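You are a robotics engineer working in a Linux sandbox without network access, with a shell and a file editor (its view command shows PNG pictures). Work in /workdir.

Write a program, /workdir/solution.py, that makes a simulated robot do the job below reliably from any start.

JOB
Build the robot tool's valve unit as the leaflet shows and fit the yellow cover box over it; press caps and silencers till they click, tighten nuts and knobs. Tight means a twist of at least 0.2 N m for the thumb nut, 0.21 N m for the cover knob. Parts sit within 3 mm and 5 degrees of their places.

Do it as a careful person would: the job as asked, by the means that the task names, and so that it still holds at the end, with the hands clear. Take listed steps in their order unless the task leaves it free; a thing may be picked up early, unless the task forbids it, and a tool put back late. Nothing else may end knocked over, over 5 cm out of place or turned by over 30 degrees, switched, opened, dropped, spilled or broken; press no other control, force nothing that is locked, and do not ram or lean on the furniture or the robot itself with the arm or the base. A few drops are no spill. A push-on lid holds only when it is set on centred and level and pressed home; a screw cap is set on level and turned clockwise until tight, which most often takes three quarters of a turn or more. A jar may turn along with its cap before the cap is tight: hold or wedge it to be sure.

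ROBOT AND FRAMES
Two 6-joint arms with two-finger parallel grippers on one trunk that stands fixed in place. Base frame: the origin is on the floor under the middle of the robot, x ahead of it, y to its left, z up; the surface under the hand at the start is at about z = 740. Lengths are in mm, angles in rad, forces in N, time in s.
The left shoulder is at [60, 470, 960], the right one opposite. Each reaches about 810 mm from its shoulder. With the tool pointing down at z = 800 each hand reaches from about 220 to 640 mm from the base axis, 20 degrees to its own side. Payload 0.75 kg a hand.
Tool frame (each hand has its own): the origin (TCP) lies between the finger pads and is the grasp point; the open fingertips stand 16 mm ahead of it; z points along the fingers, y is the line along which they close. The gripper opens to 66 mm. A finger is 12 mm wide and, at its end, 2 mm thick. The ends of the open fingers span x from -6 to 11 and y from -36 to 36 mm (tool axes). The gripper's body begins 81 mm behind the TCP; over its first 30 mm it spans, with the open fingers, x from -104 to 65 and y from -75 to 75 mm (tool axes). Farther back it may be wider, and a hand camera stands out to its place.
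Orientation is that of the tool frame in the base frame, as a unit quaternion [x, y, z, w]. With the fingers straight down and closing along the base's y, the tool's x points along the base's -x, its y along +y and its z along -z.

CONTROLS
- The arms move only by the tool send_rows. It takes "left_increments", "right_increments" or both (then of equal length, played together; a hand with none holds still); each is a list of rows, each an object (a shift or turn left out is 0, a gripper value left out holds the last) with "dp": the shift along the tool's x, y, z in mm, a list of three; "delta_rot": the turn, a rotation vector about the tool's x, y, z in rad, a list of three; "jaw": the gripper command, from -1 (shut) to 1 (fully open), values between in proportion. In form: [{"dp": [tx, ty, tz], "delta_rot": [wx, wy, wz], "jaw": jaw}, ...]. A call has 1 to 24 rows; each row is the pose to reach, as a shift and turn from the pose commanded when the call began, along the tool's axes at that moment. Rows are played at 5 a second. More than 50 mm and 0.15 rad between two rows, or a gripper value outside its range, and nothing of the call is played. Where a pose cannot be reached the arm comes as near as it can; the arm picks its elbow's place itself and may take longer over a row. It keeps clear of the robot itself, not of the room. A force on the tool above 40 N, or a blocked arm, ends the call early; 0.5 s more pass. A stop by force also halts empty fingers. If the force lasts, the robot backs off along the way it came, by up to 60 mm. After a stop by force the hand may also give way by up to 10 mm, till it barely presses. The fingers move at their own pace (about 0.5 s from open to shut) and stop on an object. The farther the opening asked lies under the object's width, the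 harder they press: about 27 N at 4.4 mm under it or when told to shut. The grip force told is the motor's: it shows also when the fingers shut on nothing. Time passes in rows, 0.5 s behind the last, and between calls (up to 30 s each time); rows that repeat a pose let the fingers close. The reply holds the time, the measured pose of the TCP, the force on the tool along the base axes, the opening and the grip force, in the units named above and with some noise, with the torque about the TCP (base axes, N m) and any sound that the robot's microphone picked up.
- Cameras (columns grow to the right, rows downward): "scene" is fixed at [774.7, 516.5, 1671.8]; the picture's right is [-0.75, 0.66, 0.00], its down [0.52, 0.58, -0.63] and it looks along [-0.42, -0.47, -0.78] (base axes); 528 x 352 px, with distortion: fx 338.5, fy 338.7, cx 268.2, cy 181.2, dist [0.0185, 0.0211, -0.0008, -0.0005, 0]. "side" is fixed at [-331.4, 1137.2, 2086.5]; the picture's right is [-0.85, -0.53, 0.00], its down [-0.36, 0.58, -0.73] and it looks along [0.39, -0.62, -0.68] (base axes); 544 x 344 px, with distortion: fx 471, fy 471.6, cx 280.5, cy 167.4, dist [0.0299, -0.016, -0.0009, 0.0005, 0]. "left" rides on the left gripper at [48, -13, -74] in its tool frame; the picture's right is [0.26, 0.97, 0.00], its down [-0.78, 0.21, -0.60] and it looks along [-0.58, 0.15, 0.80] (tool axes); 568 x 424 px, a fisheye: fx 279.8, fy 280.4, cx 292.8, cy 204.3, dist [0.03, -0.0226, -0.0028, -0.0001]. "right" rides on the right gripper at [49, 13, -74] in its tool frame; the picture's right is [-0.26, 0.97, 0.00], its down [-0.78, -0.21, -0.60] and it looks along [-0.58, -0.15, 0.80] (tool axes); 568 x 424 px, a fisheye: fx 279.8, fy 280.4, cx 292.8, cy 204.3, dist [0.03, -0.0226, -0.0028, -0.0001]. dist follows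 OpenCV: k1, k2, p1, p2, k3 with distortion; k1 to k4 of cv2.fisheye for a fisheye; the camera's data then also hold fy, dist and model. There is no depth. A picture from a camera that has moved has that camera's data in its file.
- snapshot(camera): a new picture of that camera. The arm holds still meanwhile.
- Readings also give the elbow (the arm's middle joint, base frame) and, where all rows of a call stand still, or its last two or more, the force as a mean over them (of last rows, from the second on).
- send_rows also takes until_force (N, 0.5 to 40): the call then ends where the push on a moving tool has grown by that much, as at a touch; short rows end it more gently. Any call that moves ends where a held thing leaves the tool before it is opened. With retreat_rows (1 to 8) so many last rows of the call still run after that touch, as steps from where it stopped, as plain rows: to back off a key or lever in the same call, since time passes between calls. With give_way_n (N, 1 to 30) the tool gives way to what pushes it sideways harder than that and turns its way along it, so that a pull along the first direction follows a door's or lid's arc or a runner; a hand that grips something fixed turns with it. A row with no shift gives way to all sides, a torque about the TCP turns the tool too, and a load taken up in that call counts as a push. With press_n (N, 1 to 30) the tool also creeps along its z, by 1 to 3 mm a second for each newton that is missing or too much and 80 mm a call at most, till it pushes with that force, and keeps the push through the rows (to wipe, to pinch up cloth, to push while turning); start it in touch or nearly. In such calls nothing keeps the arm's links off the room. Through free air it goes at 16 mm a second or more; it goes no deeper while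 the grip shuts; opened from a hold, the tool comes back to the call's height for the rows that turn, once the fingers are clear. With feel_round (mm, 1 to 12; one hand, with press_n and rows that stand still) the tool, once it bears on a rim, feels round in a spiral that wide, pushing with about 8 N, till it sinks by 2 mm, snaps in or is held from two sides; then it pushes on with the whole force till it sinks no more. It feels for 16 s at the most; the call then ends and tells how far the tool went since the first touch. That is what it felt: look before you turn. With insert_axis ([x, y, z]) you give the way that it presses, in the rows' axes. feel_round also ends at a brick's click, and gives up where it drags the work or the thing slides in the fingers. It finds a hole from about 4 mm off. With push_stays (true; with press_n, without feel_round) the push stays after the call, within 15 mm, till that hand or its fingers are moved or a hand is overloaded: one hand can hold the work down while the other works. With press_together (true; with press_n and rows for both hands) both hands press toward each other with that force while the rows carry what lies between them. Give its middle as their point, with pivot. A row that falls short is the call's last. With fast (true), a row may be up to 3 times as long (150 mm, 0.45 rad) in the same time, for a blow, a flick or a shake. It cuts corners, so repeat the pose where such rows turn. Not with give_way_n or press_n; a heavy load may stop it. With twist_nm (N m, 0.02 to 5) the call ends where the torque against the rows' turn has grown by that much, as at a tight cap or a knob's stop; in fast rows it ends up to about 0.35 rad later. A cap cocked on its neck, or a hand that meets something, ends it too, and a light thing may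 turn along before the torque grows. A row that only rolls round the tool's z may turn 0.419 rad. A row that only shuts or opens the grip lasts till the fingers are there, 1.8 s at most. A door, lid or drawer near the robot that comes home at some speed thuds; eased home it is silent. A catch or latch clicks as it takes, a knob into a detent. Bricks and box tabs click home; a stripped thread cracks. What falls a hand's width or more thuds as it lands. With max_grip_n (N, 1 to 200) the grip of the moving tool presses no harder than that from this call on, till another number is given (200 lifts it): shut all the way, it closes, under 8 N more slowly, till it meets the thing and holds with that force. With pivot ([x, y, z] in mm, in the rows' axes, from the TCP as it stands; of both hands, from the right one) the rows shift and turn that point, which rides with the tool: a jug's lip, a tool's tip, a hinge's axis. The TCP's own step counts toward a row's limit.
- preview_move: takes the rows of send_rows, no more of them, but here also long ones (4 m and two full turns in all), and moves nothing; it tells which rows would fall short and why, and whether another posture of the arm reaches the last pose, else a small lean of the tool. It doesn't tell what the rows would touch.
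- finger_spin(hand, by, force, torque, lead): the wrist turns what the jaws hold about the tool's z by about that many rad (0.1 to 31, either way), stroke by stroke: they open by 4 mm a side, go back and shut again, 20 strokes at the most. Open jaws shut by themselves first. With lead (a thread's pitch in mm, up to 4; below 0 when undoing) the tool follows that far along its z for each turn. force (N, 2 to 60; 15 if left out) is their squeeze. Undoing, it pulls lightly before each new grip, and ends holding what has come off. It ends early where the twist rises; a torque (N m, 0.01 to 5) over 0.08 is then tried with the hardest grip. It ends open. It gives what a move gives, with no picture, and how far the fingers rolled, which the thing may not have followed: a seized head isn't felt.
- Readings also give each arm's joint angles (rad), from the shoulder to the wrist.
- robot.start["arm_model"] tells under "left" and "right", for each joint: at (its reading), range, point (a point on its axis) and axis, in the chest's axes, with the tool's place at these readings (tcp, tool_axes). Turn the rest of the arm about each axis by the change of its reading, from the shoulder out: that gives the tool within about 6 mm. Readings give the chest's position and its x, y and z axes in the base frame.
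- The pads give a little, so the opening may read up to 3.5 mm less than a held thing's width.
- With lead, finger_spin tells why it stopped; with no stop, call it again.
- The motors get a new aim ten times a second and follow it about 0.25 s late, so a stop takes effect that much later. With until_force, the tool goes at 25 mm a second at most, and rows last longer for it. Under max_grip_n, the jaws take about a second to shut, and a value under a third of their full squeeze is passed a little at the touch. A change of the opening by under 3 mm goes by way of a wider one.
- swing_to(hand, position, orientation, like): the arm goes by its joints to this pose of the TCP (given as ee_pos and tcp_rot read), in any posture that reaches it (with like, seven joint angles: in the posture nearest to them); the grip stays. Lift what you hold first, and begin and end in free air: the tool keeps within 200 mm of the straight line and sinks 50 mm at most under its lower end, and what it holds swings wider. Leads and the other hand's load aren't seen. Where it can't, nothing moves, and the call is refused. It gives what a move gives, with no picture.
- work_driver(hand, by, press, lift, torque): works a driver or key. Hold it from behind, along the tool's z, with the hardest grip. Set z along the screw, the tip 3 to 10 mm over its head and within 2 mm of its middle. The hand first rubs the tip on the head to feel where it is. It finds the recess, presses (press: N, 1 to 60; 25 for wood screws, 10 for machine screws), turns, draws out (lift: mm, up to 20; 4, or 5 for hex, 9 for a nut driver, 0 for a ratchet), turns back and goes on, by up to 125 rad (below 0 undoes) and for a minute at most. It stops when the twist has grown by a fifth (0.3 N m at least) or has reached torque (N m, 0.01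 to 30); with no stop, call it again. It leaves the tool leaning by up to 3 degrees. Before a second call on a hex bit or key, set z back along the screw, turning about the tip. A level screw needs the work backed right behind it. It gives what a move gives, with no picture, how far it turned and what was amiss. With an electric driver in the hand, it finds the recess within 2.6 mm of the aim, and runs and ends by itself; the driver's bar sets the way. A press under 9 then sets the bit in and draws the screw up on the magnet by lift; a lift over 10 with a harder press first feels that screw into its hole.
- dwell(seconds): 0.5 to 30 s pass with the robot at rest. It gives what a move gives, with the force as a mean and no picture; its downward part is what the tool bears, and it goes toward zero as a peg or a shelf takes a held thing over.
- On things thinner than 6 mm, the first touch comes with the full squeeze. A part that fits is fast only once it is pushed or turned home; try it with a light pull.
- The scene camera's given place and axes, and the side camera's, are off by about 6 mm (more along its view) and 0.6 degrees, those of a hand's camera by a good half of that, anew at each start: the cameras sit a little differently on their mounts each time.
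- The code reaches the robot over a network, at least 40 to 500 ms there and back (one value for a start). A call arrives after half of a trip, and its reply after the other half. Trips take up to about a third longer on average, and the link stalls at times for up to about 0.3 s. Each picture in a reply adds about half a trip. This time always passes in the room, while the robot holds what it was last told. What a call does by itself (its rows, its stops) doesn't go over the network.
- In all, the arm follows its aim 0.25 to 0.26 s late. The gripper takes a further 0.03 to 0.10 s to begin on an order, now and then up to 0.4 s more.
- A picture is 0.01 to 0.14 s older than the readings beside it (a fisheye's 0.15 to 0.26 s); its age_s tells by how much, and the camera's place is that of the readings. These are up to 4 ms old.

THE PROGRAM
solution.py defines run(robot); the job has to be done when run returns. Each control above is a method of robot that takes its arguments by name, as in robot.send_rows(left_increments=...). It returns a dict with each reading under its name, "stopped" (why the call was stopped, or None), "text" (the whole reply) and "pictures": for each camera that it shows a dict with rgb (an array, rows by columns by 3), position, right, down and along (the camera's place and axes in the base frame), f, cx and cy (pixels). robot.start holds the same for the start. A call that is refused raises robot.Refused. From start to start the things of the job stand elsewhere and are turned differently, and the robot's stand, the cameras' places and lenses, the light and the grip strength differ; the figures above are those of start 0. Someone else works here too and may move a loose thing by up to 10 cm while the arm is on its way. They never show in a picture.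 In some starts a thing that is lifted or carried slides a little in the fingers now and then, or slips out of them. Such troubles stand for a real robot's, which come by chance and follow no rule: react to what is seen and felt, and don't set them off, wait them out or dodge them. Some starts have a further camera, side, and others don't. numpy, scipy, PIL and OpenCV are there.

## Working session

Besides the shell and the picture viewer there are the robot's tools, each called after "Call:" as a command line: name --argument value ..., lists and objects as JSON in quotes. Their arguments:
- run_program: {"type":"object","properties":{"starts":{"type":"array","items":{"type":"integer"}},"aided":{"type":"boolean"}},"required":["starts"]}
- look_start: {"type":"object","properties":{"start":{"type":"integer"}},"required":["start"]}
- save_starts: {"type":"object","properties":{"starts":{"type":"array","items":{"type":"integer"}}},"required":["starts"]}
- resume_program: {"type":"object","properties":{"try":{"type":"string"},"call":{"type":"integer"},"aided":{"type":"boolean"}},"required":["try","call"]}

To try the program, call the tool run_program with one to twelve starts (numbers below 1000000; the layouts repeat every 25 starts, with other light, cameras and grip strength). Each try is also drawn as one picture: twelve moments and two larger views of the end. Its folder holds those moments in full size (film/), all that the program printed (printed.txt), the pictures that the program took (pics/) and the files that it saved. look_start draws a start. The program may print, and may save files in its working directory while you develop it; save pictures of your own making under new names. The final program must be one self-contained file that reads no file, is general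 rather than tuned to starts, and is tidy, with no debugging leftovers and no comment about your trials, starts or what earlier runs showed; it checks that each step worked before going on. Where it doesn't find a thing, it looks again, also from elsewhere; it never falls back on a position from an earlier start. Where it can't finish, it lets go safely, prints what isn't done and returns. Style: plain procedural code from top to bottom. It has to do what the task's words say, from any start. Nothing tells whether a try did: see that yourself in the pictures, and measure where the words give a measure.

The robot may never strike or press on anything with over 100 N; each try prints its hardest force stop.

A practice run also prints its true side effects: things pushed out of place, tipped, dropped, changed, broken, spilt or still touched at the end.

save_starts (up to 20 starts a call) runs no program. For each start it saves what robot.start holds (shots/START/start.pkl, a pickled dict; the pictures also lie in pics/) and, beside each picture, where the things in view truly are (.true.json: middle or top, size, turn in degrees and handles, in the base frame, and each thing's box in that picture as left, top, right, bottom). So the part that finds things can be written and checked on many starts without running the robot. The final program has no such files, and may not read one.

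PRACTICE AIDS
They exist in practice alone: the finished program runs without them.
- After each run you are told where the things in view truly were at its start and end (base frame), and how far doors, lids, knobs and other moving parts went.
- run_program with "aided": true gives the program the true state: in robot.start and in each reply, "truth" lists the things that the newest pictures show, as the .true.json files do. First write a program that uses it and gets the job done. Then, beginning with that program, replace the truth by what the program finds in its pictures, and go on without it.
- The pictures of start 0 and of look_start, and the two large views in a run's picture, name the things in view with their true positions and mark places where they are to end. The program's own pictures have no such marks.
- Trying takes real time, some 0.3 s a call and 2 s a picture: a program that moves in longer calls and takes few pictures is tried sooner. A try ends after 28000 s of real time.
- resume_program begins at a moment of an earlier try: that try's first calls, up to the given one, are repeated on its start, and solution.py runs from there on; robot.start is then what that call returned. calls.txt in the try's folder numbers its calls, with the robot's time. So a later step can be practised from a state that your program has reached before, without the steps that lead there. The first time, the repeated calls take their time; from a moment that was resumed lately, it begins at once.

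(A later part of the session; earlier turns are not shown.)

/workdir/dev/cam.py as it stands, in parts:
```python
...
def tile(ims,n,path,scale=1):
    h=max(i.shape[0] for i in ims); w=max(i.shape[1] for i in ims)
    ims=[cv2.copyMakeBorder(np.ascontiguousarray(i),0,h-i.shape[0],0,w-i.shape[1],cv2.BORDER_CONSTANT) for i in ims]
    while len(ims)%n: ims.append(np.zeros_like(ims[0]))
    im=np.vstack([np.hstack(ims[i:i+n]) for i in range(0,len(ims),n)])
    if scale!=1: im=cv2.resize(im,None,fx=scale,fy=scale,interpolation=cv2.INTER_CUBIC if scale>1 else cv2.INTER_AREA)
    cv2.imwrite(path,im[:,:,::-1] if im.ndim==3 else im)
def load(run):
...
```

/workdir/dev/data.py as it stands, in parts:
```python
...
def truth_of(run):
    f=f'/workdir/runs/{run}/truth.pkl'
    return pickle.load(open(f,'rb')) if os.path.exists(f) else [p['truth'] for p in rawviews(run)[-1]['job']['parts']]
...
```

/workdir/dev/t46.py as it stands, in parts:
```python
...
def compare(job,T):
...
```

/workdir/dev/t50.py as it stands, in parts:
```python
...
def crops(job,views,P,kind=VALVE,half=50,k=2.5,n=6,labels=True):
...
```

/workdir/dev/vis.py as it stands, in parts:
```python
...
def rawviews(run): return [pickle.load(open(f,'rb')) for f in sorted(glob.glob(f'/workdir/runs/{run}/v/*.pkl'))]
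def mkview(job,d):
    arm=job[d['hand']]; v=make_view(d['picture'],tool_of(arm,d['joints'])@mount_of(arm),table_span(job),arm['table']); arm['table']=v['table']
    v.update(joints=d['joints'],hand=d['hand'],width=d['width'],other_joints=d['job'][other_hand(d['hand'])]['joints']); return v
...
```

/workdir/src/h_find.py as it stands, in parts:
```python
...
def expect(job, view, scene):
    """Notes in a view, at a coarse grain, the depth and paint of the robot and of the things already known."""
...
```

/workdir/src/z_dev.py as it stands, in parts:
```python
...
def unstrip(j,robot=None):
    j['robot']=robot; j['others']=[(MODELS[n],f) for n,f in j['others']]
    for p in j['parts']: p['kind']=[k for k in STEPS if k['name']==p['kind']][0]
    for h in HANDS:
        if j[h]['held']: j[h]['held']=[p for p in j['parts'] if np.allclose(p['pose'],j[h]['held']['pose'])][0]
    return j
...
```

Call:
run_program --starts '[1,2,3,6,7,8,11,13,14]' --aided true

```text
start 1: the program ran to its end; ended at 95 s after 46 calls; force stops 0; side effects: none; picture: runs/011_start1/film.png
truly, at the start (base frame, mm): air valve middle [416.0, 479.0, 774.0], turned -70.0 degrees; solenoid coil middle [627.0, 370.0, 752.0], turned -122.0 degrees; air valve middle [408.0, 415.0, 774.0], turned -93.0 degrees; solenoid coil middle [453.0, 351.0, 752.0], turned 12.0 degrees; air valve middle [633.0, 502.0, 774.0], turned 5.0 degrees; solenoid coil middle [610.0, 235.0, 752.0], turned -13.0 degrees; blanking block middle [624.0, 141.0, 758.0], turned -58.0 degrees; clamp bar middle [305.0, 309.0, 756.0], turned -118.0 degrees; yellow cover middle [531.0, -329.0, 815.0], turned -58.0 degrees; coil cap middle [286.0, 157.0, 746.0], turned 48.0 degrees; coil cap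 middle [416.0, 587.0, 746.0], turned -135.0 degrees; coil cap middle [350.0, 427.0, 746.0], turned 148.0 degrees; thumb nut middle [287.0, -44.0, 747.0], turned -35.0 degrees; exhaust silencer middle [566.0, 6.0, 759.0], turned 102.0 degrees; cover knob middle [439.0, -78.0, 749.0], turned -157.0 degrees; thumb nut middle [273.0, 56.0, 747.0], turned -72.0 degrees
truly, at the end (base frame, mm): air valve middle [416.0, 479.0, 774.0], turned -70.0 degrees; solenoid coil middle [627.0, 370.0, 752.0], turned -122.0 degrees; air valve middle [408.0, 415.0, 774.0], turned -93.0 degrees; solenoid coil middle [453.0, 351.0, 752.0], turned 12.0 degrees; air valve middle [633.0, 502.0, 774.0], turned 5.0 degrees; solenoid coil middle [610.0, 235.0, 752.0], turned -13.0 degrees; blanking block middle [624.0, 141.0, 758.0], turned -58.0 degrees; clamp bar middle [305.0, 309.0, 756.0], turned -118.0 degrees; yellow cover middle [531.0, -329.0, 815.0], turned -58.0 degrees; coil cap middle [286.0, 157.0, 746.0], turned 48.0 degrees; coil cap middle [416.0, 587.0, 746.0], turned -135.0 degrees; coil cap middle [350.0, 427.0, 746.0], turned 148.0 degrees; thumb nut middle [287.0, -44.0, 747.0], turned -35.0 degrees; exhaust silencer middle [566.0, 6.0, 759.0], turned 102.0 degrees; cover knob middle [439.0, -78.0, 749.0], turned -157.0 degrees; thumb nut middle [273.0, 56.0, 747.0], turned -72.0 degrees

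start 2: the program ran to its end; ended at 94 s after 46 calls; force stops 0; side effects: none; picture: runs/011_start2/film.png
truly, at the start (base frame, mm): air valve middle [504.0, 524.0, 774.0], turned 139.0 degrees; solenoid coil middle [674.0, 412.0, 752.0], turned -154.0 degrees; air valve middle [585.0, 309.0, 774.0], turned -48.0 degrees; solenoid coil middle [353.0, 312.0, 752.0], turned -48.0 degrees; air valve middle [581.0, 118.0, 774.0], turned -173.0 degrees; solenoid coil middle [680.0, 324.0, 752.0], turned 166.0 degrees; blanking block middle [414.0, 248.0, 758.0], turned -13.0 degrees; clamp bar middle [240.0, 310.0, 756.0], turned -90.0 degrees; yellow cover middle [376.0, -347.0, 815.0], turned 148.0 degrees; coil cap middle [572.0, 202.0, 746.0], turned -73.0 degrees; coil cap middle [291.0, 389.0, 746.0], turned 144.0 degrees; coil cap middle [224.0, 181.0, 746.0], turned -161.0 degrees; thumb nut middle [525.0, 74.0, 747.0], turned -132.0 degrees; exhaust silencer middle [524.0, -4.0, 759.0], turned -179.0 degrees; cover knob middle [228.0, -56.0, 749.0], turned 20.0 degrees; thumb nut middle [205.0, -161.0, 747.0], turned -166.0 degrees
truly, at the end (base frame, mm): air valve middle [504.0, 524.0, 774.0], turned 139.0 degrees; solenoid coil middle [674.0, 412.0, 752.0], turned -154.0 degrees; air valve middle [585.0, 309.0, 774.0], turned -48.0 degrees; solenoid coil middle [353.0, 312.0, 752.0], turned -48.0 degrees; air valve middle [581.0, 118.0, 774.0], turned -173.0 degrees; solenoid coil middle [680.0, 324.0, 752.0], turned 166.0 degrees; blanking block middle [414.0, 248.0, 758.0], turned -13.0 degrees; clamp bar middle [240.0, 310.0, 756.0], turned -90.0 degrees; yellow cover middle [376.0, -347.0, 815.0], turned 148.0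 degrees; coil cap middle [572.0, 202.0, 746.0], turned -73.0 degrees; coil cap middle [291.0, 389.0, 746.0], turned 144.0 degrees; coil cap middle [224.0, 181.0, 746.0], turned -161.0 degrees; thumb nut middle [525.0, 74.0, 747.0], turned -132.0 degrees; exhaust silencer middle [524.0, -4.0, 759.0], turned -179.0 degrees; cover knob middle [228.0, -56.0, 749.0], turned 20.0 degrees; thumb nut middle [205.0, -161.0, 747.0], turned -166.0 degrees

start 3: the program ran to its end; ended at 91 s after 46 calls; force stops 0; side effects: none; picture: runs/011_start3/film.png
truly, at the start (base frame, mm): air valve middle [433.0, 296.0, 760.0], turned -169.0 degrees; solenoid coil middle [758.0, 259.0, 752.0], turned 19.0 degrees; air valve middle [619.0, 220.0, 751.0], turned -69.0 degrees; solenoid coil middle [406.0, 268.0, 752.0], turned 13.0 degrees; air valve middle [301.0, 433.0, 774.0], turned 130.0 degrees; solenoid coil middle [584.0, 40.0, 752.0], turned 64.0 degrees; blanking block middle [425.0, 191.0, 758.0], turned -30.0 degrees; clamp bar middle [335.0, 287.0, 756.0], turned -81.0 degrees; yellow cover middle [407.0, -297.0, 815.0], turned 176.0 degrees; coil cap middle [427.0, 395.0, 746.0], turned 16.0 degrees; coil cap middle [243.0, 313.0, 746.0], turned -106.0 degrees; coil cap middle [259.0, 13.0, 746.0], turned -99.0 degrees; thumb nut middle [252.0, -116.0, 747.0], turned 107.0 degrees; exhaust silencer middle [614.0, -48.0, 759.0], turned -122.0 degrees; cover knob middle [512.0, -176.0, 749.0], turned -58.0 degrees; thumb nut middle [618.0, -97.0, 747.0], turned 88.0 degrees
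truly, at the end (base frame, mm): air valve middle [433.0, 296.0, 760.0], turned -169.0 degrees; solenoid coil middle [758.0, 259.0, 752.0], turned 19.0 degrees; air valve middle [619.0, 220.0, 751.0], turned -69.0 degrees; solenoid coil middle [406.0, 268.0, 752.0], turned 13.0 degrees; air valve middle [301.0, 433.0, 774.0], turned 130.0 degrees; solenoid coil middle [584.0, 40.0, 752.0], turned 64.0 degrees; blanking block middle [425.0, 191.0, 758.0], turned -30.0 degrees; clamp bar middle [335.0, 287.0, 756.0], turned -81.0 degrees; yellow cover middle [407.0, -297.0, 815.0], turned 176.0 degrees; coil cap middle [427.0, 395.0, 746.0], turned 16.0 degrees; coil cap middle [243.0, 313.0, 746.0], turned -106.0 degrees; coil cap middle [259.0, 13.0, 746.0], turned -99.0 degrees; thumb nut middle [252.0, -116.0, 747.0], turned 107.0 degrees; exhaust silencer middle [614.0, -48.0, 759.0], turned -122.0 degrees; cover knob middle [512.0, -176.0, 749.0], turned -58.0 degrees; thumb nut middle [618.0, -97.0, 747.0], turned 88.0 degrees

start 6: the program ran to its end; ended at 87 s after 46 calls; force stops 0; side effects: none; picture: runs/011_start6/film.png
truly, at the start (base frame, mm): air valve middle [628.0, 277.0, 774.0], turned -44.0 degrees; solenoid coil middle [431.0, 493.0, 752.0], turned -3.0 degrees; air valve middle [339.0, 526.0, 774.0], turned 122.0 degrees; solenoid coil middle [397.0, 293.0, 752.0], turned -112.0 degrees; air valve middle [379.0, 380.0, 774.0], turned 40.0 degrees; solenoid coil middle [271.0, 37.0, 752.0], turned -117.0 degrees; blanking block middle [685.0, 487.0, 758.0], turned 21.0 degrees; clamp bar middle [257.0, 338.0, 756.0], turned -78.0 degrees; yellow cover middle [467.0, -334.0, 815.0], turned -35.0 degrees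; coil cap middle [317.0, 363.0, 746.0], turned -83.0 degrees; coil cap middle [443.0, -67.0, 746.0], turned -34.0 degrees; coil cap middle [228.0, 138.0, 746.0], turned 29.0 degrees; thumb nut middle [343.0, -86.0, 747.0], turned 75.0 degrees; exhaust silencer middle [609.0, 357.0, 759.0], turned -46.0 degrees; cover knob middle [264.0, -31.0, 749.0], turned 16.0 degrees; thumb nut middle [584.0, 164.0, 747.0], turned -175.0 degrees
truly, at the end (base frame, mm): air valve middle [628.0, 277.0, 774.0], turned -44.0 degrees; solenoid coil middle [431.0, 493.0, 752.0], turned -3.0 degrees; air valve middle [339.0, 526.0, 774.0], turned 122.0 degrees; solenoid coil middle [397.0, 293.0, 752.0], turned -112.0 degrees; air valve middle [379.0, 380.0, 774.0], turned 40.0 degrees; solenoid coil middle [271.0, 37.0, 752.0], turned -117.0 degrees; blanking block middle [685.0, 487.0, 758.0], turned 21.0 degrees; clamp bar middle [257.0, 338.0, 756.0], turned -78.0 degrees; yellow cover middle [467.0, -334.0, 815.0], turned -35.0 degrees; coil cap middle [317.0, 363.0, 746.0], turned -83.0 degrees; coil cap middle [443.0, -67.0, 746.0], turned -34.0 degrees; coil cap middle [228.0, 138.0, 746.0], turned 29.0 degrees; thumb nut middle [343.0, -86.0, 747.0], turned 75.0 degrees; exhaust silencer middle [609.0, 357.0, 759.0], turned -46.0 degrees; cover knob middle [264.0, -31.0, 749.0], turned 16.0 degrees; thumb nut middle [584.0, 164.0, 747.0], turned -175.0 degrees

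start 7: the program ran to its end; ended at 90 s after 45 calls; force stops 0; side effects: none; picture: runs/011_start7/film.png
truly, at the start (base frame, mm): air valve middle [407.0, 348.0, 774.0], turned 102.0 degrees; solenoid coil middle [581.0, 140.0, 752.0], turned -65.0 degrees; air valve middle [350.0, 231.0, 774.0], turned -118.0 degrees; solenoid coil middle [582.0, 69.0, 752.0], turned -68.0 degrees; air valve middle [532.0, -111.0, 774.0], turned -158.0 degrees; solenoid coil middle [617.0, 197.0, 752.0], turned -161.0 degrees; blanking block middle [526.0, -230.0, 758.0], turned -105.0 degrees; clamp bar middle [249.0, 142.0, 756.0], turned -57.0 degrees; yellow cover middle [498.0, -534.0, 815.0], turned -95.0 degrees; coil cap middle [588.0, 255.0, 746.0], turned -80.0 degrees; coil cap middle [345.0, 393.0, 746.0], turned -108.0 degrees; coil cap middle [240.0, -235.0, 746.0], turned 166.0 degrees; thumb nut middle [367.0, -383.0, 747.0], turned 162.0 degrees; exhaust silencer middle [528.0, -15.0, 759.0], turned -16.0 degrees; cover knob middle [360.0, -330.0, 749.0], turned 11.0 degrees; thumb nut middle [428.0, -342.0, 747.0], turned -57.0 degrees
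truly, at the end (base frame, mm): air valve middle [407.0, 348.0, 774.0], turned 102.0 degrees; solenoid coil middle [581.0, 140.0, 752.0], turned -65.0 degrees; air valve middle [350.0, 231.0, 774.0], turned -118.0 degrees; solenoid coil middle [582.0, 69.0, 752.0], turned -68.0 degrees; air valve middle [532.0, -111.0, 774.0], turned -158.0 degrees; solenoid coil middle [617.0, 197.0, 752.0], turned -161.0 degrees; blanking block middle [526.0, -230.0, 758.0], turned -105.0 degrees; clamp bar middle [249.0, 142.0, 756.0], turned -57.0 degrees; yellow cover middle [498.0, -534.0, 815.0], turned -95.0 degrees; coil cap middle [588.0, 255.0, 746.0], turned -80.0 degrees; coil cap middle [345.0, 393.0, 746.0], turned -108.0 degrees; coil cap middle [240.0, -235.0, 746.0], turned 166.0 degrees; thumb nut middle [367.0, -383.0, 747.0], turned 162.0 degrees; exhaust silencer middle [528.0, -15.0, 759.0], turned -16.0 degrees; cover knob middle [360.0, -330.0, 749.0], turned 11.0 degrees; thumb nut middle [428.0, -342.0, 747.0], turned -57.0 degrees

start 8: the program ran to its end; ended at 93 s after 46 calls; force stops 0; side effects: none; picture: runs/011_start8/film.png
truly, at the start (base frame, mm): air valve middle [419.0, 134.0, 774.0], turned 121.0 degrees; solenoid coil middle [288.0, 248.0, 752.0], turned -69.0 degrees; air valve middle [617.0, -63.0, 774.0], turned 84.0 degrees; solenoid coil middle [610.0, 94.0, 752.0], turned -95.0 degrees; air valve middle [734.0, 311.0, 774.0], turned 15.0 degrees; solenoid coil middle [302.0, 309.0, 752.0], turned -35.0 degrees; blanking block middle [362.0, 253.0, 758.0], turned 117.0 degrees; clamp bar middle [292.0, 122.0, 756.0], turned -108.0 degrees; yellow cover middle [525.0, -433.0, 815.0], turned -165.0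 degrees; coil cap middle [636.0, 166.0, 746.0], turned 123.0 degrees; coil cap middle [447.0, 363.0, 746.0], turned 118.0 degrees; coil cap middle [358.0, 135.0, 746.0], turned 54.0 degrees; thumb nut middle [270.0, -166.0, 747.0], turned 56.0 degrees; exhaust silencer middle [431.0, 207.0, 759.0], turned 141.0 degrees; cover knob middle [611.0, 4.0, 749.0], turned -126.0 degrees; thumb nut middle [556.0, -224.0, 747.0], turned 176.0 degrees
truly, at the end (base frame, mm): air valve middle [419.0, 134.0, 774.0], turned 121.0 degrees; solenoid coil middle [288.0, 248.0, 752.0], turned -69.0 degrees; air valve middle [617.0, -63.0, 774.0], turned 84.0 degrees; solenoid coil middle [610.0, 94.0, 752.0], turned -95.0 degrees; air valve middle [734.0, 311.0, 774.0], turned 15.0 degrees; solenoid coil middle [302.0, 309.0, 752.0], turned -35.0 degrees; blanking block middle [362.0, 253.0, 758.0], turned 117.0 degrees; clamp bar middle [292.0, 122.0, 756.0], turned -108.0 degrees; yellow cover middle [525.0, -433.0, 815.0], turned -165.0 degrees; coil cap middle [636.0, 166.0, 746.0], turned 123.0 degrees; coil cap middle [447.0, 363.0, 746.0], turned 118.0 degrees; coil cap middle [358.0, 135.0, 746.0], turned 54.0 degrees; thumb nut middle [270.0, -166.0, 747.0], turned 56.0 degrees; exhaust silencer middle [431.0, 207.0, 759.0], turned 141.0 degrees; cover knob middle [611.0, 4.0, 749.0], turned -126.0 degrees; thumb nut middle [556.0, -224.0, 747.0], turned 176.0 degrees

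start 11: the program ran to its end; ended at 99 s after 40 calls; force stops 0; side effects: none; picture: runs/011_start11/film.png
truly, at the start (base frame, mm): air valve middle [354.0, -22.0, 774.0], turned -68.0 degrees; solenoid coil middle [438.0, 1.0, 752.0], turned -142.0 degrees; air valve middle [465.0, 203.0, 774.0], turned -164.0 degrees; solenoid coil middle [442.0, 107.0, 752.0], turned 99.0 degrees; air valve middle [677.0, 198.0, 774.0], turned 34.0 degrees; solenoid coil middle [352.0, 213.0, 752.0], turned 178.0 degrees; blanking block middle [606.0, 59.0, 758.0], turned -180.0 degrees; clamp bar middle [251.0, 72.0, 756.0], turned -102.0 degrees; yellow cover middle [565.0, -522.0, 815.0], turned -173.0 degrees; coil cap middle [334.0, 106.0, 746.0], turned -44.0 degrees; coil cap middle [326.0, 160.0, 746.0], turned 36.0 degrees; coil cap middle [639.0, -82.0, 746.0], turned 145.0 degrees; thumb nut middle [598.0, -142.0, 747.0], turned -146.0 degrees; exhaust silencer middle [400.0, 247.0, 759.0], turned -110.0 degrees; cover knob middle [273.0, -161.0, 749.0], turned 64.0 degrees; thumb nut middle [567.0, -284.0, 747.0], turned -89.0 degrees
truly, at the end (base frame, mm): air valve middle [354.0, -22.0, 774.0], turned -68.0 degrees; solenoid coil middle [438.0, 1.0, 752.0], turned -142.0 degrees; air valve middle [465.0, 203.0, 774.0], turned -164.0 degrees; solenoid coil middle [442.0, 107.0, 752.0], turned 99.0 degrees; air valve middle [677.0, 198.0, 774.0], turned 34.0 degrees; solenoid coil middle [352.0, 213.0, 752.0], turned 178.0 degrees; blanking block middle [606.0, 59.0, 758.0], turned -180.0 degrees; clamp bar middle [251.0, 72.0, 756.0], turned -102.0 degrees; yellow cover middle [565.0, -522.0, 815.0], turned -173.0 degrees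; coil cap middle [334.0, 106.0, 746.0], turned -44.0 degrees; coil cap middle [326.0, 160.0, 746.0], turned 36.0 degrees; coil cap middle [639.0, -82.0, 746.0], turned 145.0 degrees; thumb nut middle [598.0, -142.0, 747.0], turned -146.0 degrees; exhaust silencer middle [400.0, 247.0, 759.0], turned -110.0 degrees; cover knob middle [273.0, -161.0, 749.0], turned 64.0 degrees; thumb nut middle [567.0, -284.0, 747.0], turned -89.0 degrees

start 13: the program ran to its end; ended at 87 s after 44 calls; force stops 0; side effects: none; picture: runs/011_start13/film.png
truly, at the start (base frame, mm): air valve middle [692.0, 478.0, 774.0], turned 8.0 degrees; solenoid coil middle [450.0, 456.0, 752.0], turned 101.0 degrees; air valve middle [643.0, 140.0, 774.0], turned 104.0 degrees; solenoid coil middle [452.0, 381.0, 752.0], turned 28.0 degrees; air valve middle [289.0, 236.0, 774.0], turned 11.0 degrees; solenoid coil middle [316.0, 153.0, 752.0], turned -173.0 degrees; blanking block middle [658.0, 284.0, 758.0], turned 146.0 degrees; clamp bar middle [341.0, 383.0, 756.0], turned -90.0 degrees; yellow cover middle [494.0, -295.0, 815.0], turned -176.0 degrees; coil cap middle [389.0, 443.0, 746.0], turned -73.0 degrees; coil cap middle [302.0, 295.0, 746.0], turned -100.0 degrees; coil cap middle [648.0, 412.0, 746.0], turned 72.0 degrees; thumb nut middle [371.0, -77.0, 747.0], turned -154.0 degrees; exhaust silencer middle [663.0, 221.0, 759.0], turned -137.0 degrees; cover knob middle [619.0, -77.0, 749.0], turned 142.0 degrees; thumb nut middle [486.0, -164.0, 747.0], turned -70.0 degrees
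truly, at the end (base frame, mm): air valve middle [692.0, 478.0, 774.0], turned 8.0 degrees; solenoid coil middle [450.0, 456.0, 752.0], turned 101.0 degrees; air valve middle [643.0, 140.0, 774.0], turned 104.0 degrees; solenoid coil middle [452.0, 381.0, 752.0], turned 28.0 degrees; air valve middle [289.0, 236.0, 774.0], turned 11.0 degrees; solenoid coil middle [316.0, 153.0, 752.0], turned -173.0 degrees; blanking block middle [658.0, 284.0, 758.0], turned 146.0 degrees; clamp bar middle [341.0, 383.0, 756.0], turned -90.0 degrees; yellow cover middle [494.0, -295.0, 815.0], turned -176.0 degrees; coil cap middle [389.0, 443.0, 746.0], turned -73.0 degrees; coil cap middle [302.0, 295.0, 746.0], turned -100.0 degrees; coil cap middle [648.0, 412.0, 746.0], turned 72.0 degrees; thumb nut middle [371.0, -77.0, 747.0], turned -154.0 degrees; exhaust silencer middle [663.0, 221.0, 759.0], turned -137.0 degrees; cover knob middle [619.0, -77.0, 749.0], turned 142.0 degrees; thumb nut middle [486.0, -164.0, 747.0], turned -70.0 degrees

start 14: the program ran to its end; ended at 88 s after 46 calls; force stops 0; side effects: none; picture: runs/011_start14/film.png
truly, at the start (base frame, mm): air valve middle [491.0, 484.0, 774.0], turned 141.0 degrees; solenoid coil middle [376.0, 335.0, 752.0], turned -40.0 degrees; air valve middle [255.0, 417.0, 774.0], turned -158.0 degrees; solenoid coil middle [306.0, 419.0, 752.0], turned -78.0 degrees; air valve middle [638.0, 232.0, 774.0], turned -24.0 degrees; solenoid coil middle [366.0, 423.0, 752.0], turned -32.0 degrees; blanking block middle [413.0, 218.0, 758.0], turned -52.0 degrees; clamp bar middle [277.0, 264.0, 756.0], turned -80.0 degrees; yellow cover middle [464.0, -409.0, 815.0], turned -34.0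 degrees; coil cap middle [353.0, 180.0, 746.0], turned 133.0 degrees; coil cap middle [445.0, 294.0, 746.0], turned -40.0 degrees; coil cap middle [568.0, 127.0, 746.0], turned 64.0 degrees; thumb nut middle [290.0, 53.0, 747.0], turned 112.0 degrees; exhaust silencer middle [555.0, 497.0, 759.0], turned -173.0 degrees; cover knob middle [577.0, -120.0, 749.0], turned 110.0 degrees; thumb nut middle [330.0, -252.0, 747.0], turned 170.0 degrees
truly, at the end (base frame, mm): air valve middle [491.0, 484.0, 774.0], turned 141.0 degrees; solenoid coil middle [376.0, 335.0, 752.0], turned -40.0 degrees; air valve middle [255.0, 417.0, 774.0], turned -158.0 degrees; solenoid coil middle [306.0, 419.0, 752.0], turned -78.0 degrees; air valve middle [638.0, 232.0, 774.0], turned -24.0 degrees; solenoid coil middle [366.0, 423.0, 752.0], turned -32.0 degrees; blanking block middle [413.0, 218.0, 758.0], turned -52.0 degrees; clamp bar middle [277.0, 264.0, 756.0], turned -80.0 degrees; yellow cover middle [464.0, -409.0, 815.0], turned -34.0 degrees; coil cap middle [353.0, 180.0, 746.0], turned 133.0 degrees; coil cap middle [445.0, 294.0, 746.0], turned -40.0 degrees; coil cap middle [568.0, 127.0, 746.0], turned 64.0 degrees; thumb nut middle [290.0, 53.0, 747.0], turned 112.0 degrees; exhaust silencer middle [555.0, 497.0, 759.0], turned -173.0 degrees; cover knob middle [577.0, -120.0, 749.0], turned 110.0 degrees; thumb nut middle [330.0, -252.0, 747.0], turned 170.0 degrees
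```

```bash
cd /workdir; cat > dev/cmp.py <<'E'
exec(open('/workdir/dev/t46.py').read())
for d in sorted(glob.glob(f'/workdir/runs/{sys.argv[1]}*')):
    job=unstrip(pickle.load(open(sorted(glob.glob(d+'/c/*.pkl'),key=lambda f:int(f.split('/')[-1][:-4]))[0],'rb')))
    for p in job['parts']: p['tries']=[]
    print(d[14:],job['fixture'][:2,3].round(1),'base %.1f'%job['others'][0][1][0,3]); compare(job,truth_of(d[14:]))
E
python dev/cmp.py 011; grep -h -E "no route|CHECK" runs/011_*/trace.txt; head -60 runs/011_start11/trace.txt | cut -c1-170
```

```text
011_start1 [435.9  97.4] base -0.2
   cover           [ 534. -331.  814.] d [ 3.1 -1.6 -1.1] dyaw 0  tilt 0 mean 2.25 area 97308 218873 [] []
   valve           [411. 413. 774.] d [ 3.1 -2.1  0. ] dyaw 0  tilt 0 mean 0.89 area 4941 4383 [] []
   valve           [635. 499. 774.] d [ 2.  -2.5  0. ] dyaw 1  tilt 0 mean 0.60 area 4095 2454 [] []
   MISSED {'name': 'air valve', 'centre': [416.0, 479.0, 774.0], 'size': [22.0, 54.0, 68.0], 'yaw': -70.0, 'tilt': 0, 'foot_top_z': [740.0, 808.0]}
   n 17 mean off [ 3.18 -2.27] max dev [1.28 1.21]
011_start11 [ 430.8 -200.6] base -2.7
   cover           [ 563. -523.  814.] d [-1.6 -0.8 -1.1] dyaw -0  tilt 0 mean 2.82 area 107352 302913 [] []
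   valve           [463. 203. 774.] d [-1.6  0.   0. ] dyaw -0  tilt 0 mean 0.93 area 5481 5111 [] []
   valve           [676. 197. 774.] d [-0.6 -0.7  0. ] dyaw 1  tilt 0 mean 1.01 area 3933 3990 [] []
   n 18 mean off [-1.43 -0.25] max dev [1.18 6.65]
011_start13 [481.6 102.8] base -3.6
   cover           [ 493. -291.  814.] d [-0.7  3.5 -1.1] dyaw -0  tilt 0 mean 2.90 area 113337 328961 [] []
   n 18 mean off [-1.32  2.88] max dev [1.21 0.72]
011_start14 [430.    1.4] base -4.5
   cover           [ 462. -408.  814.] d [-2.1  1.2 -1.1] dyaw -0  tilt 0 mean 2.83 area 91503 259039 [] []
   n 18 mean off [-2.79  1.6 ] max dev [1.09 1.16]
011_start2 [382.8  50.9] base -1.5
   cover           [ 376. -346.  814.] d [-0.1  1.1 -1.1] dyaw 0  tilt 0 mean 2.91 area 86382 251697 [] []
   n 18 mean off [0.33 1.  ] max dev [1.   0.94]
011_start3 [427.5   0.4] base -6.0
   cover           [ 405. -289.  814.] d [-2.   8.5 -1.1] dyaw -10  tilt 0 mean 2.31 area 97740 225780 [] []
   valve           [614. 222. 751.] d [-4.7  1.8  0. ] dyaw 0 lying tilt 90 mean 2.14 area 5400 11544 [('valve', 5728)] []
   valve           [453. 302. 751.] d NO TRUTH dyaw 0 lying tilt - mean 1.38 area 6696 9234 [('valve', 8038)] []
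   MISSED {'name': 'air valve', 'centre': [433.0, 296.0, 760.0], 'size': [22.0, 54.0, 68.0], 'yaw': -169.0, 'tilt': 68, 'foot_top_z': [737.0, 783.0]}
   n 18 mean off [-4.63  0.82] max dev [ 2.63 10.08]
011_start6 [433.5 102.2] base -1.8
   cover           [ 468. -332.  814.] d [ 1.5  2.3 -1.1] dyaw 0  tilt 0 mean 2.74 area 95841 262570 [] []
   coil            [272.  39. 752.] d [1.5 1.9 0. ] dyaw 0  tilt 0 mean 1.77 area 2574 4560 [('coil', 3211), ('knob', 4091)] []
   n 18 mean off [0.78 2.34] max dev [1.87 0.91]
011_start7 [ 382.6 -152.6] base -2.1
   cover           [ 497. -536.  814.] d [-0.9 -1.9 -1.1] dyaw -0  tilt 0 mean 2.82 area 104211 293411 [] []
   n 18 mean off [ 0.18 -2.27] max dev [1.06 0.78]
011_start8 [431.5 -50.5] base -2.0
   cover           [ 524. -433.  814.] d [-0.8 -0.4 -1.1] dyaw -0  tilt 0 mean 2.89 area 97956 283272 [] []
   valve           [733. 311. 774.] d [-0.6 -0.3  0. ] dyaw 0  tilt 0 mean 1.03 area 3654 3761 [] []
   n 18 mean off [-0.74 -0.41] max dev [0.87 0.45]
CHECKPOINT 46 cpu 34 real 208
no route [ 444.92 -152.97 1066.07]
no route [ 437.35 -204.12  986.7 ]
no route [ 368.91 -264.29  971.93]
CHECKPOINT 40 cpu 36 real 203
no route [ 464.98  106.78 1065.5 ]
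CHECKPOINT 44 cpu 32 real 193
CHECKPOINT 46 cpu 34 real 199
CHECKPOINT 46 cpu 35 real 206
CHECKPOINT 46 cpu 34 real 188
CHECKPOINT 46 cpu 34 real 206
no route [ 369.7  -165.45 1065.69]
CHECKPOINT 45 cpu 34 real 182
CHECKPOINT 46 cpu 34 real 202
  #1 t=4 r 13 travel [ 290.3 -497.  1007.4] off [ 0.3  3.  -2.6] 0.9 deg F [8. 0. 3.] w 66.0 g 0.1   
no route [ 444.92 -152.97 1066.07]
  #2 t=8 l  7 travel [ 340.3    2.9 1010.3] off [ 0.  -2.1 -3.8] 0.6 deg F [-10.  17.  -6.] w 66.1 g 0.0   
  #3 picture 0 left
fingers 0.7449955547021495 80 [ 0.15  0.14  2.73 -0.    0.    0.01]
fixture 0.6970845895811564 298 [-41.39 -54.84   0.5   -1.08   1.45  -2.27]
no route [ 437.35 -204.12  986.7 ]
no route [ 368.91 -264.29  971.93]
  #4 t=13 l  7 travel [ 318.9 -102.7  961. ] off [-3.8  3.6 -4.6] 0.5 deg F [  7. -20.   1.] w 66.1 g 0.1   
  #5 picture 1 left
fingers 0.8992928078881016 97 [-0.    0.24 -0.04  0.    0.    0.  ]
fixture 0.7880711378310825 629 [ 2.47 -0.42 -0.49  0.52 -0.85  0.16]
  #6 t=19 l 17 travel [393.4 -15.3 975.5] off [4.  0.2 4.1] 0.5 deg F [-11.  13.  -2.] w 66.1 g 0.1   
  #7 picture 2 left
fixture 0.8247547560812298 632 [ 2.29 -0.48  0.37 -0.    0.03  0.04]
  #8 t=26 l 21 travel [ 447.1   86.6 1014.9] off [1.3 0.3 4.9] 1.8 deg F [ 6. -7. -1.] w 66.1 g 0.1   
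  #9 picture 3 left
fixture 0.780967294249598 320 [ 0.41  0.08 -0.41 -0.13 -0.18  0.02]
  #10 t=30 l  8 travel [ 543.6  260.3 1009.8] off [ 1.7 -0.4 -0.2] 0.5 deg F [22. -9.  4.] w 66.1 g 0.0   
  #11 picture 4 left
  #12 t=34 l  8 travel [ 387.4  321.2 1012.4] off [-4.4  0.5  2.4] 0.8 deg F [11. -5.  2.] w 66.1 g 0.0   
  #13 picture 5 left
  #14 t=38 l  9 travel [ 389.7   80.4 1008.2] off [-2.1 -0.3 -1.8] 0.6 deg F [-14.  15.  -8.] w 66.1 g 0.1   
  #15 picture 6 left
fixture 0.7280320022851725 332 [ 0.03 -0.32 -1.18 -0.02  0.21 -0.1 ]
  #16 t=42 l  8 travel [ 237.1  -42.1 1008.7] off [-2.6 -0.2 -1.3] 0.3 deg F [-8. 24. -8.] w 66.1 g 0.1   
  #17 picture 7 left
fixture 0.8011508715657478 243 [ 0.65  0.12 -0.35  0.11 -0.58  0.13]
  #18 t=47 l 12 travel [ 246.1  217.2 1016.4] off [ 3.5 -3.   6.4] 0.4 deg F [  7. -10.   4.] w 66.1 g 0.1   
  #19 picture 8 left
fixture 0.7165110468478829 94 [ 1.43 -4.9  -0.41 -1.67  0.24 -0.67]
  #20 t=51 l 12 travel [ 288.1  498.2 1007.1] off [-1.9 -1.8 -2.9] 1.2 deg F [9. 1. 2.] w 66.1 g 0.0   
  #21 t=56 r 14 travel [ 421.3 -193.7 1067.6] off [1.1 1.2 1.9] 0.3 deg F [-14. -12.  -9.] w 66.0 g 0.0   
  #22 picture 9 right
fingers 0.929105570383161 99 [ 0.48  0.05  2.73 -0.   -0.   -0.  ]
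fixture 0.7522201914956672 522 [-2.33  8.15 -1.96  1.36 -0.13 -1.64]
  #23 t=59 r  5 travel [ 394.6 -203.7 1011.2] off [-1.6 -1.9 -2.6] 0.5 deg F [14. 10.  3.] w 66.0 g 0.0   
  #24 picture 10 right
fingers 0.8734425751962395 93 [ 0.1  -0.13  0.22 -0.   -0.   -0.  ]
fixture 0.7857863534250116 625 [ 1.03 -0.06 -0.    0.04  0.04  0.02]
  #25 t=64 r 13 travel [ 431.  -189.2  988.5] off [-0.2  0.5  2.2] 0.2 deg F [-12.  -7.  -2.] w 66.0 g 0.0   
  #26 picture 11 right
fixture 0.8080777539049878 659 [ 1.4  -1.2  -0.53 -0.03 -0.3  -0.09]
  #27 t=68 r  6 travel [ 391.7 -105.3  970.7] off [-0.4  1.2 -1. ] 0.4 deg F [-11. -14.  -4.] w 66.0 g 0.1   
  #28 picture 12 right
fixture 0.7920402919083095 538 [ 0.42 -0.01 -0.07 -0.01 -0.15  0.07]
  #29 t=73 r 15 travel [ 288.1 -234.9  966.8] off [ 0.4 -2.2  1.3] 0.4 deg F [ 6.  9. -1.] w 66.0 g 0.1   
  #30 picture 13 right
fixture 0.8321680783227654 735 [-0.43  0.48  0.11 -0.1  -0.22  0.  ]
  #31 t=79 r 17 travel [ 432.2 -276.7  969. ] off [ 0.2  1.2 -2.1] 0.8 deg F [-12.  -4.  -2.] w 66.0 g 0.1   
  #32 picture 14 right
fixture 0.7423028030830967 553 [ 0.19 -0.08  0.28 -0.14  0.08 -0.15]
  #33 t=85 r 18 travel [ 541.6 -310.1 1009.7] off [ 1.6 -0.6 -0.3] 0.6 deg F [-16.  -5.  -6.] w 66.0 g 0.1   
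  #34 picture 15 right
  #35 t=89 r  9 travel [ 518.7 -551.  1003.1] off [-1.3 -1.5 -6.9] 0.8 deg F [18. -3.  4.] w 66.0 g 0.0   
  #36 picture 16 right
  #37 t=94 r 11 travel [ 237.5 -548.4 1013.3] off [-2.4  1.1  3.3] 0.8 deg F [ 7. -2.  3.] w 66.0 g 0.1   
  #38 picture 17 right
fixture 0.786774493832102 127 [-0.22 -6.62  8.39 -1.68 -0.75 -0.73]
  #39 t=98 r 11 travel [ 241.7 -299.5 1010.3] off [ 1.7 -0.   0.3] 1.0 deg F [-5. -6. -3.] w 66.0 g 0.1   
```

```bash
cd /workdir; cat > dev/t51.py <<'E'
exec(open('/workdir/dev/t50.py').read().split("if sys.argv[0]")[0])
def loadrun(run):
    d='/workdir/runs/'+run
    job=unstrip(pickle.load(open(sorted(glob.glob(d+'/c/*.pkl'),key=lambda f:int(f.split('/')[-1][:-4]))[0],'rb')))
    views=[mkview(job,x) for x in rawviews(run)[:job['npic']+1]]
    for v in views: expect(job,v,[(FIXTURE,job['fixture'])]+job['others'])
    return job,views
if sys.argv[0].endswith('t51.py'):
    ims=[]
    for a in sys.argv[1:]:
        run,x,y,*h=a.split(','); job,views=loadrun(run); h=int(h[0]) if h else 50
        ims+=crops(job,views,[float(x),float(y),740],half=h,k=125/h)
    tile(ims,6,'/workdir/tmp/a.png')
E
python dev/t51.py 011_start1,418,460 011_start3,430,296 
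```

```text
(no output)
```

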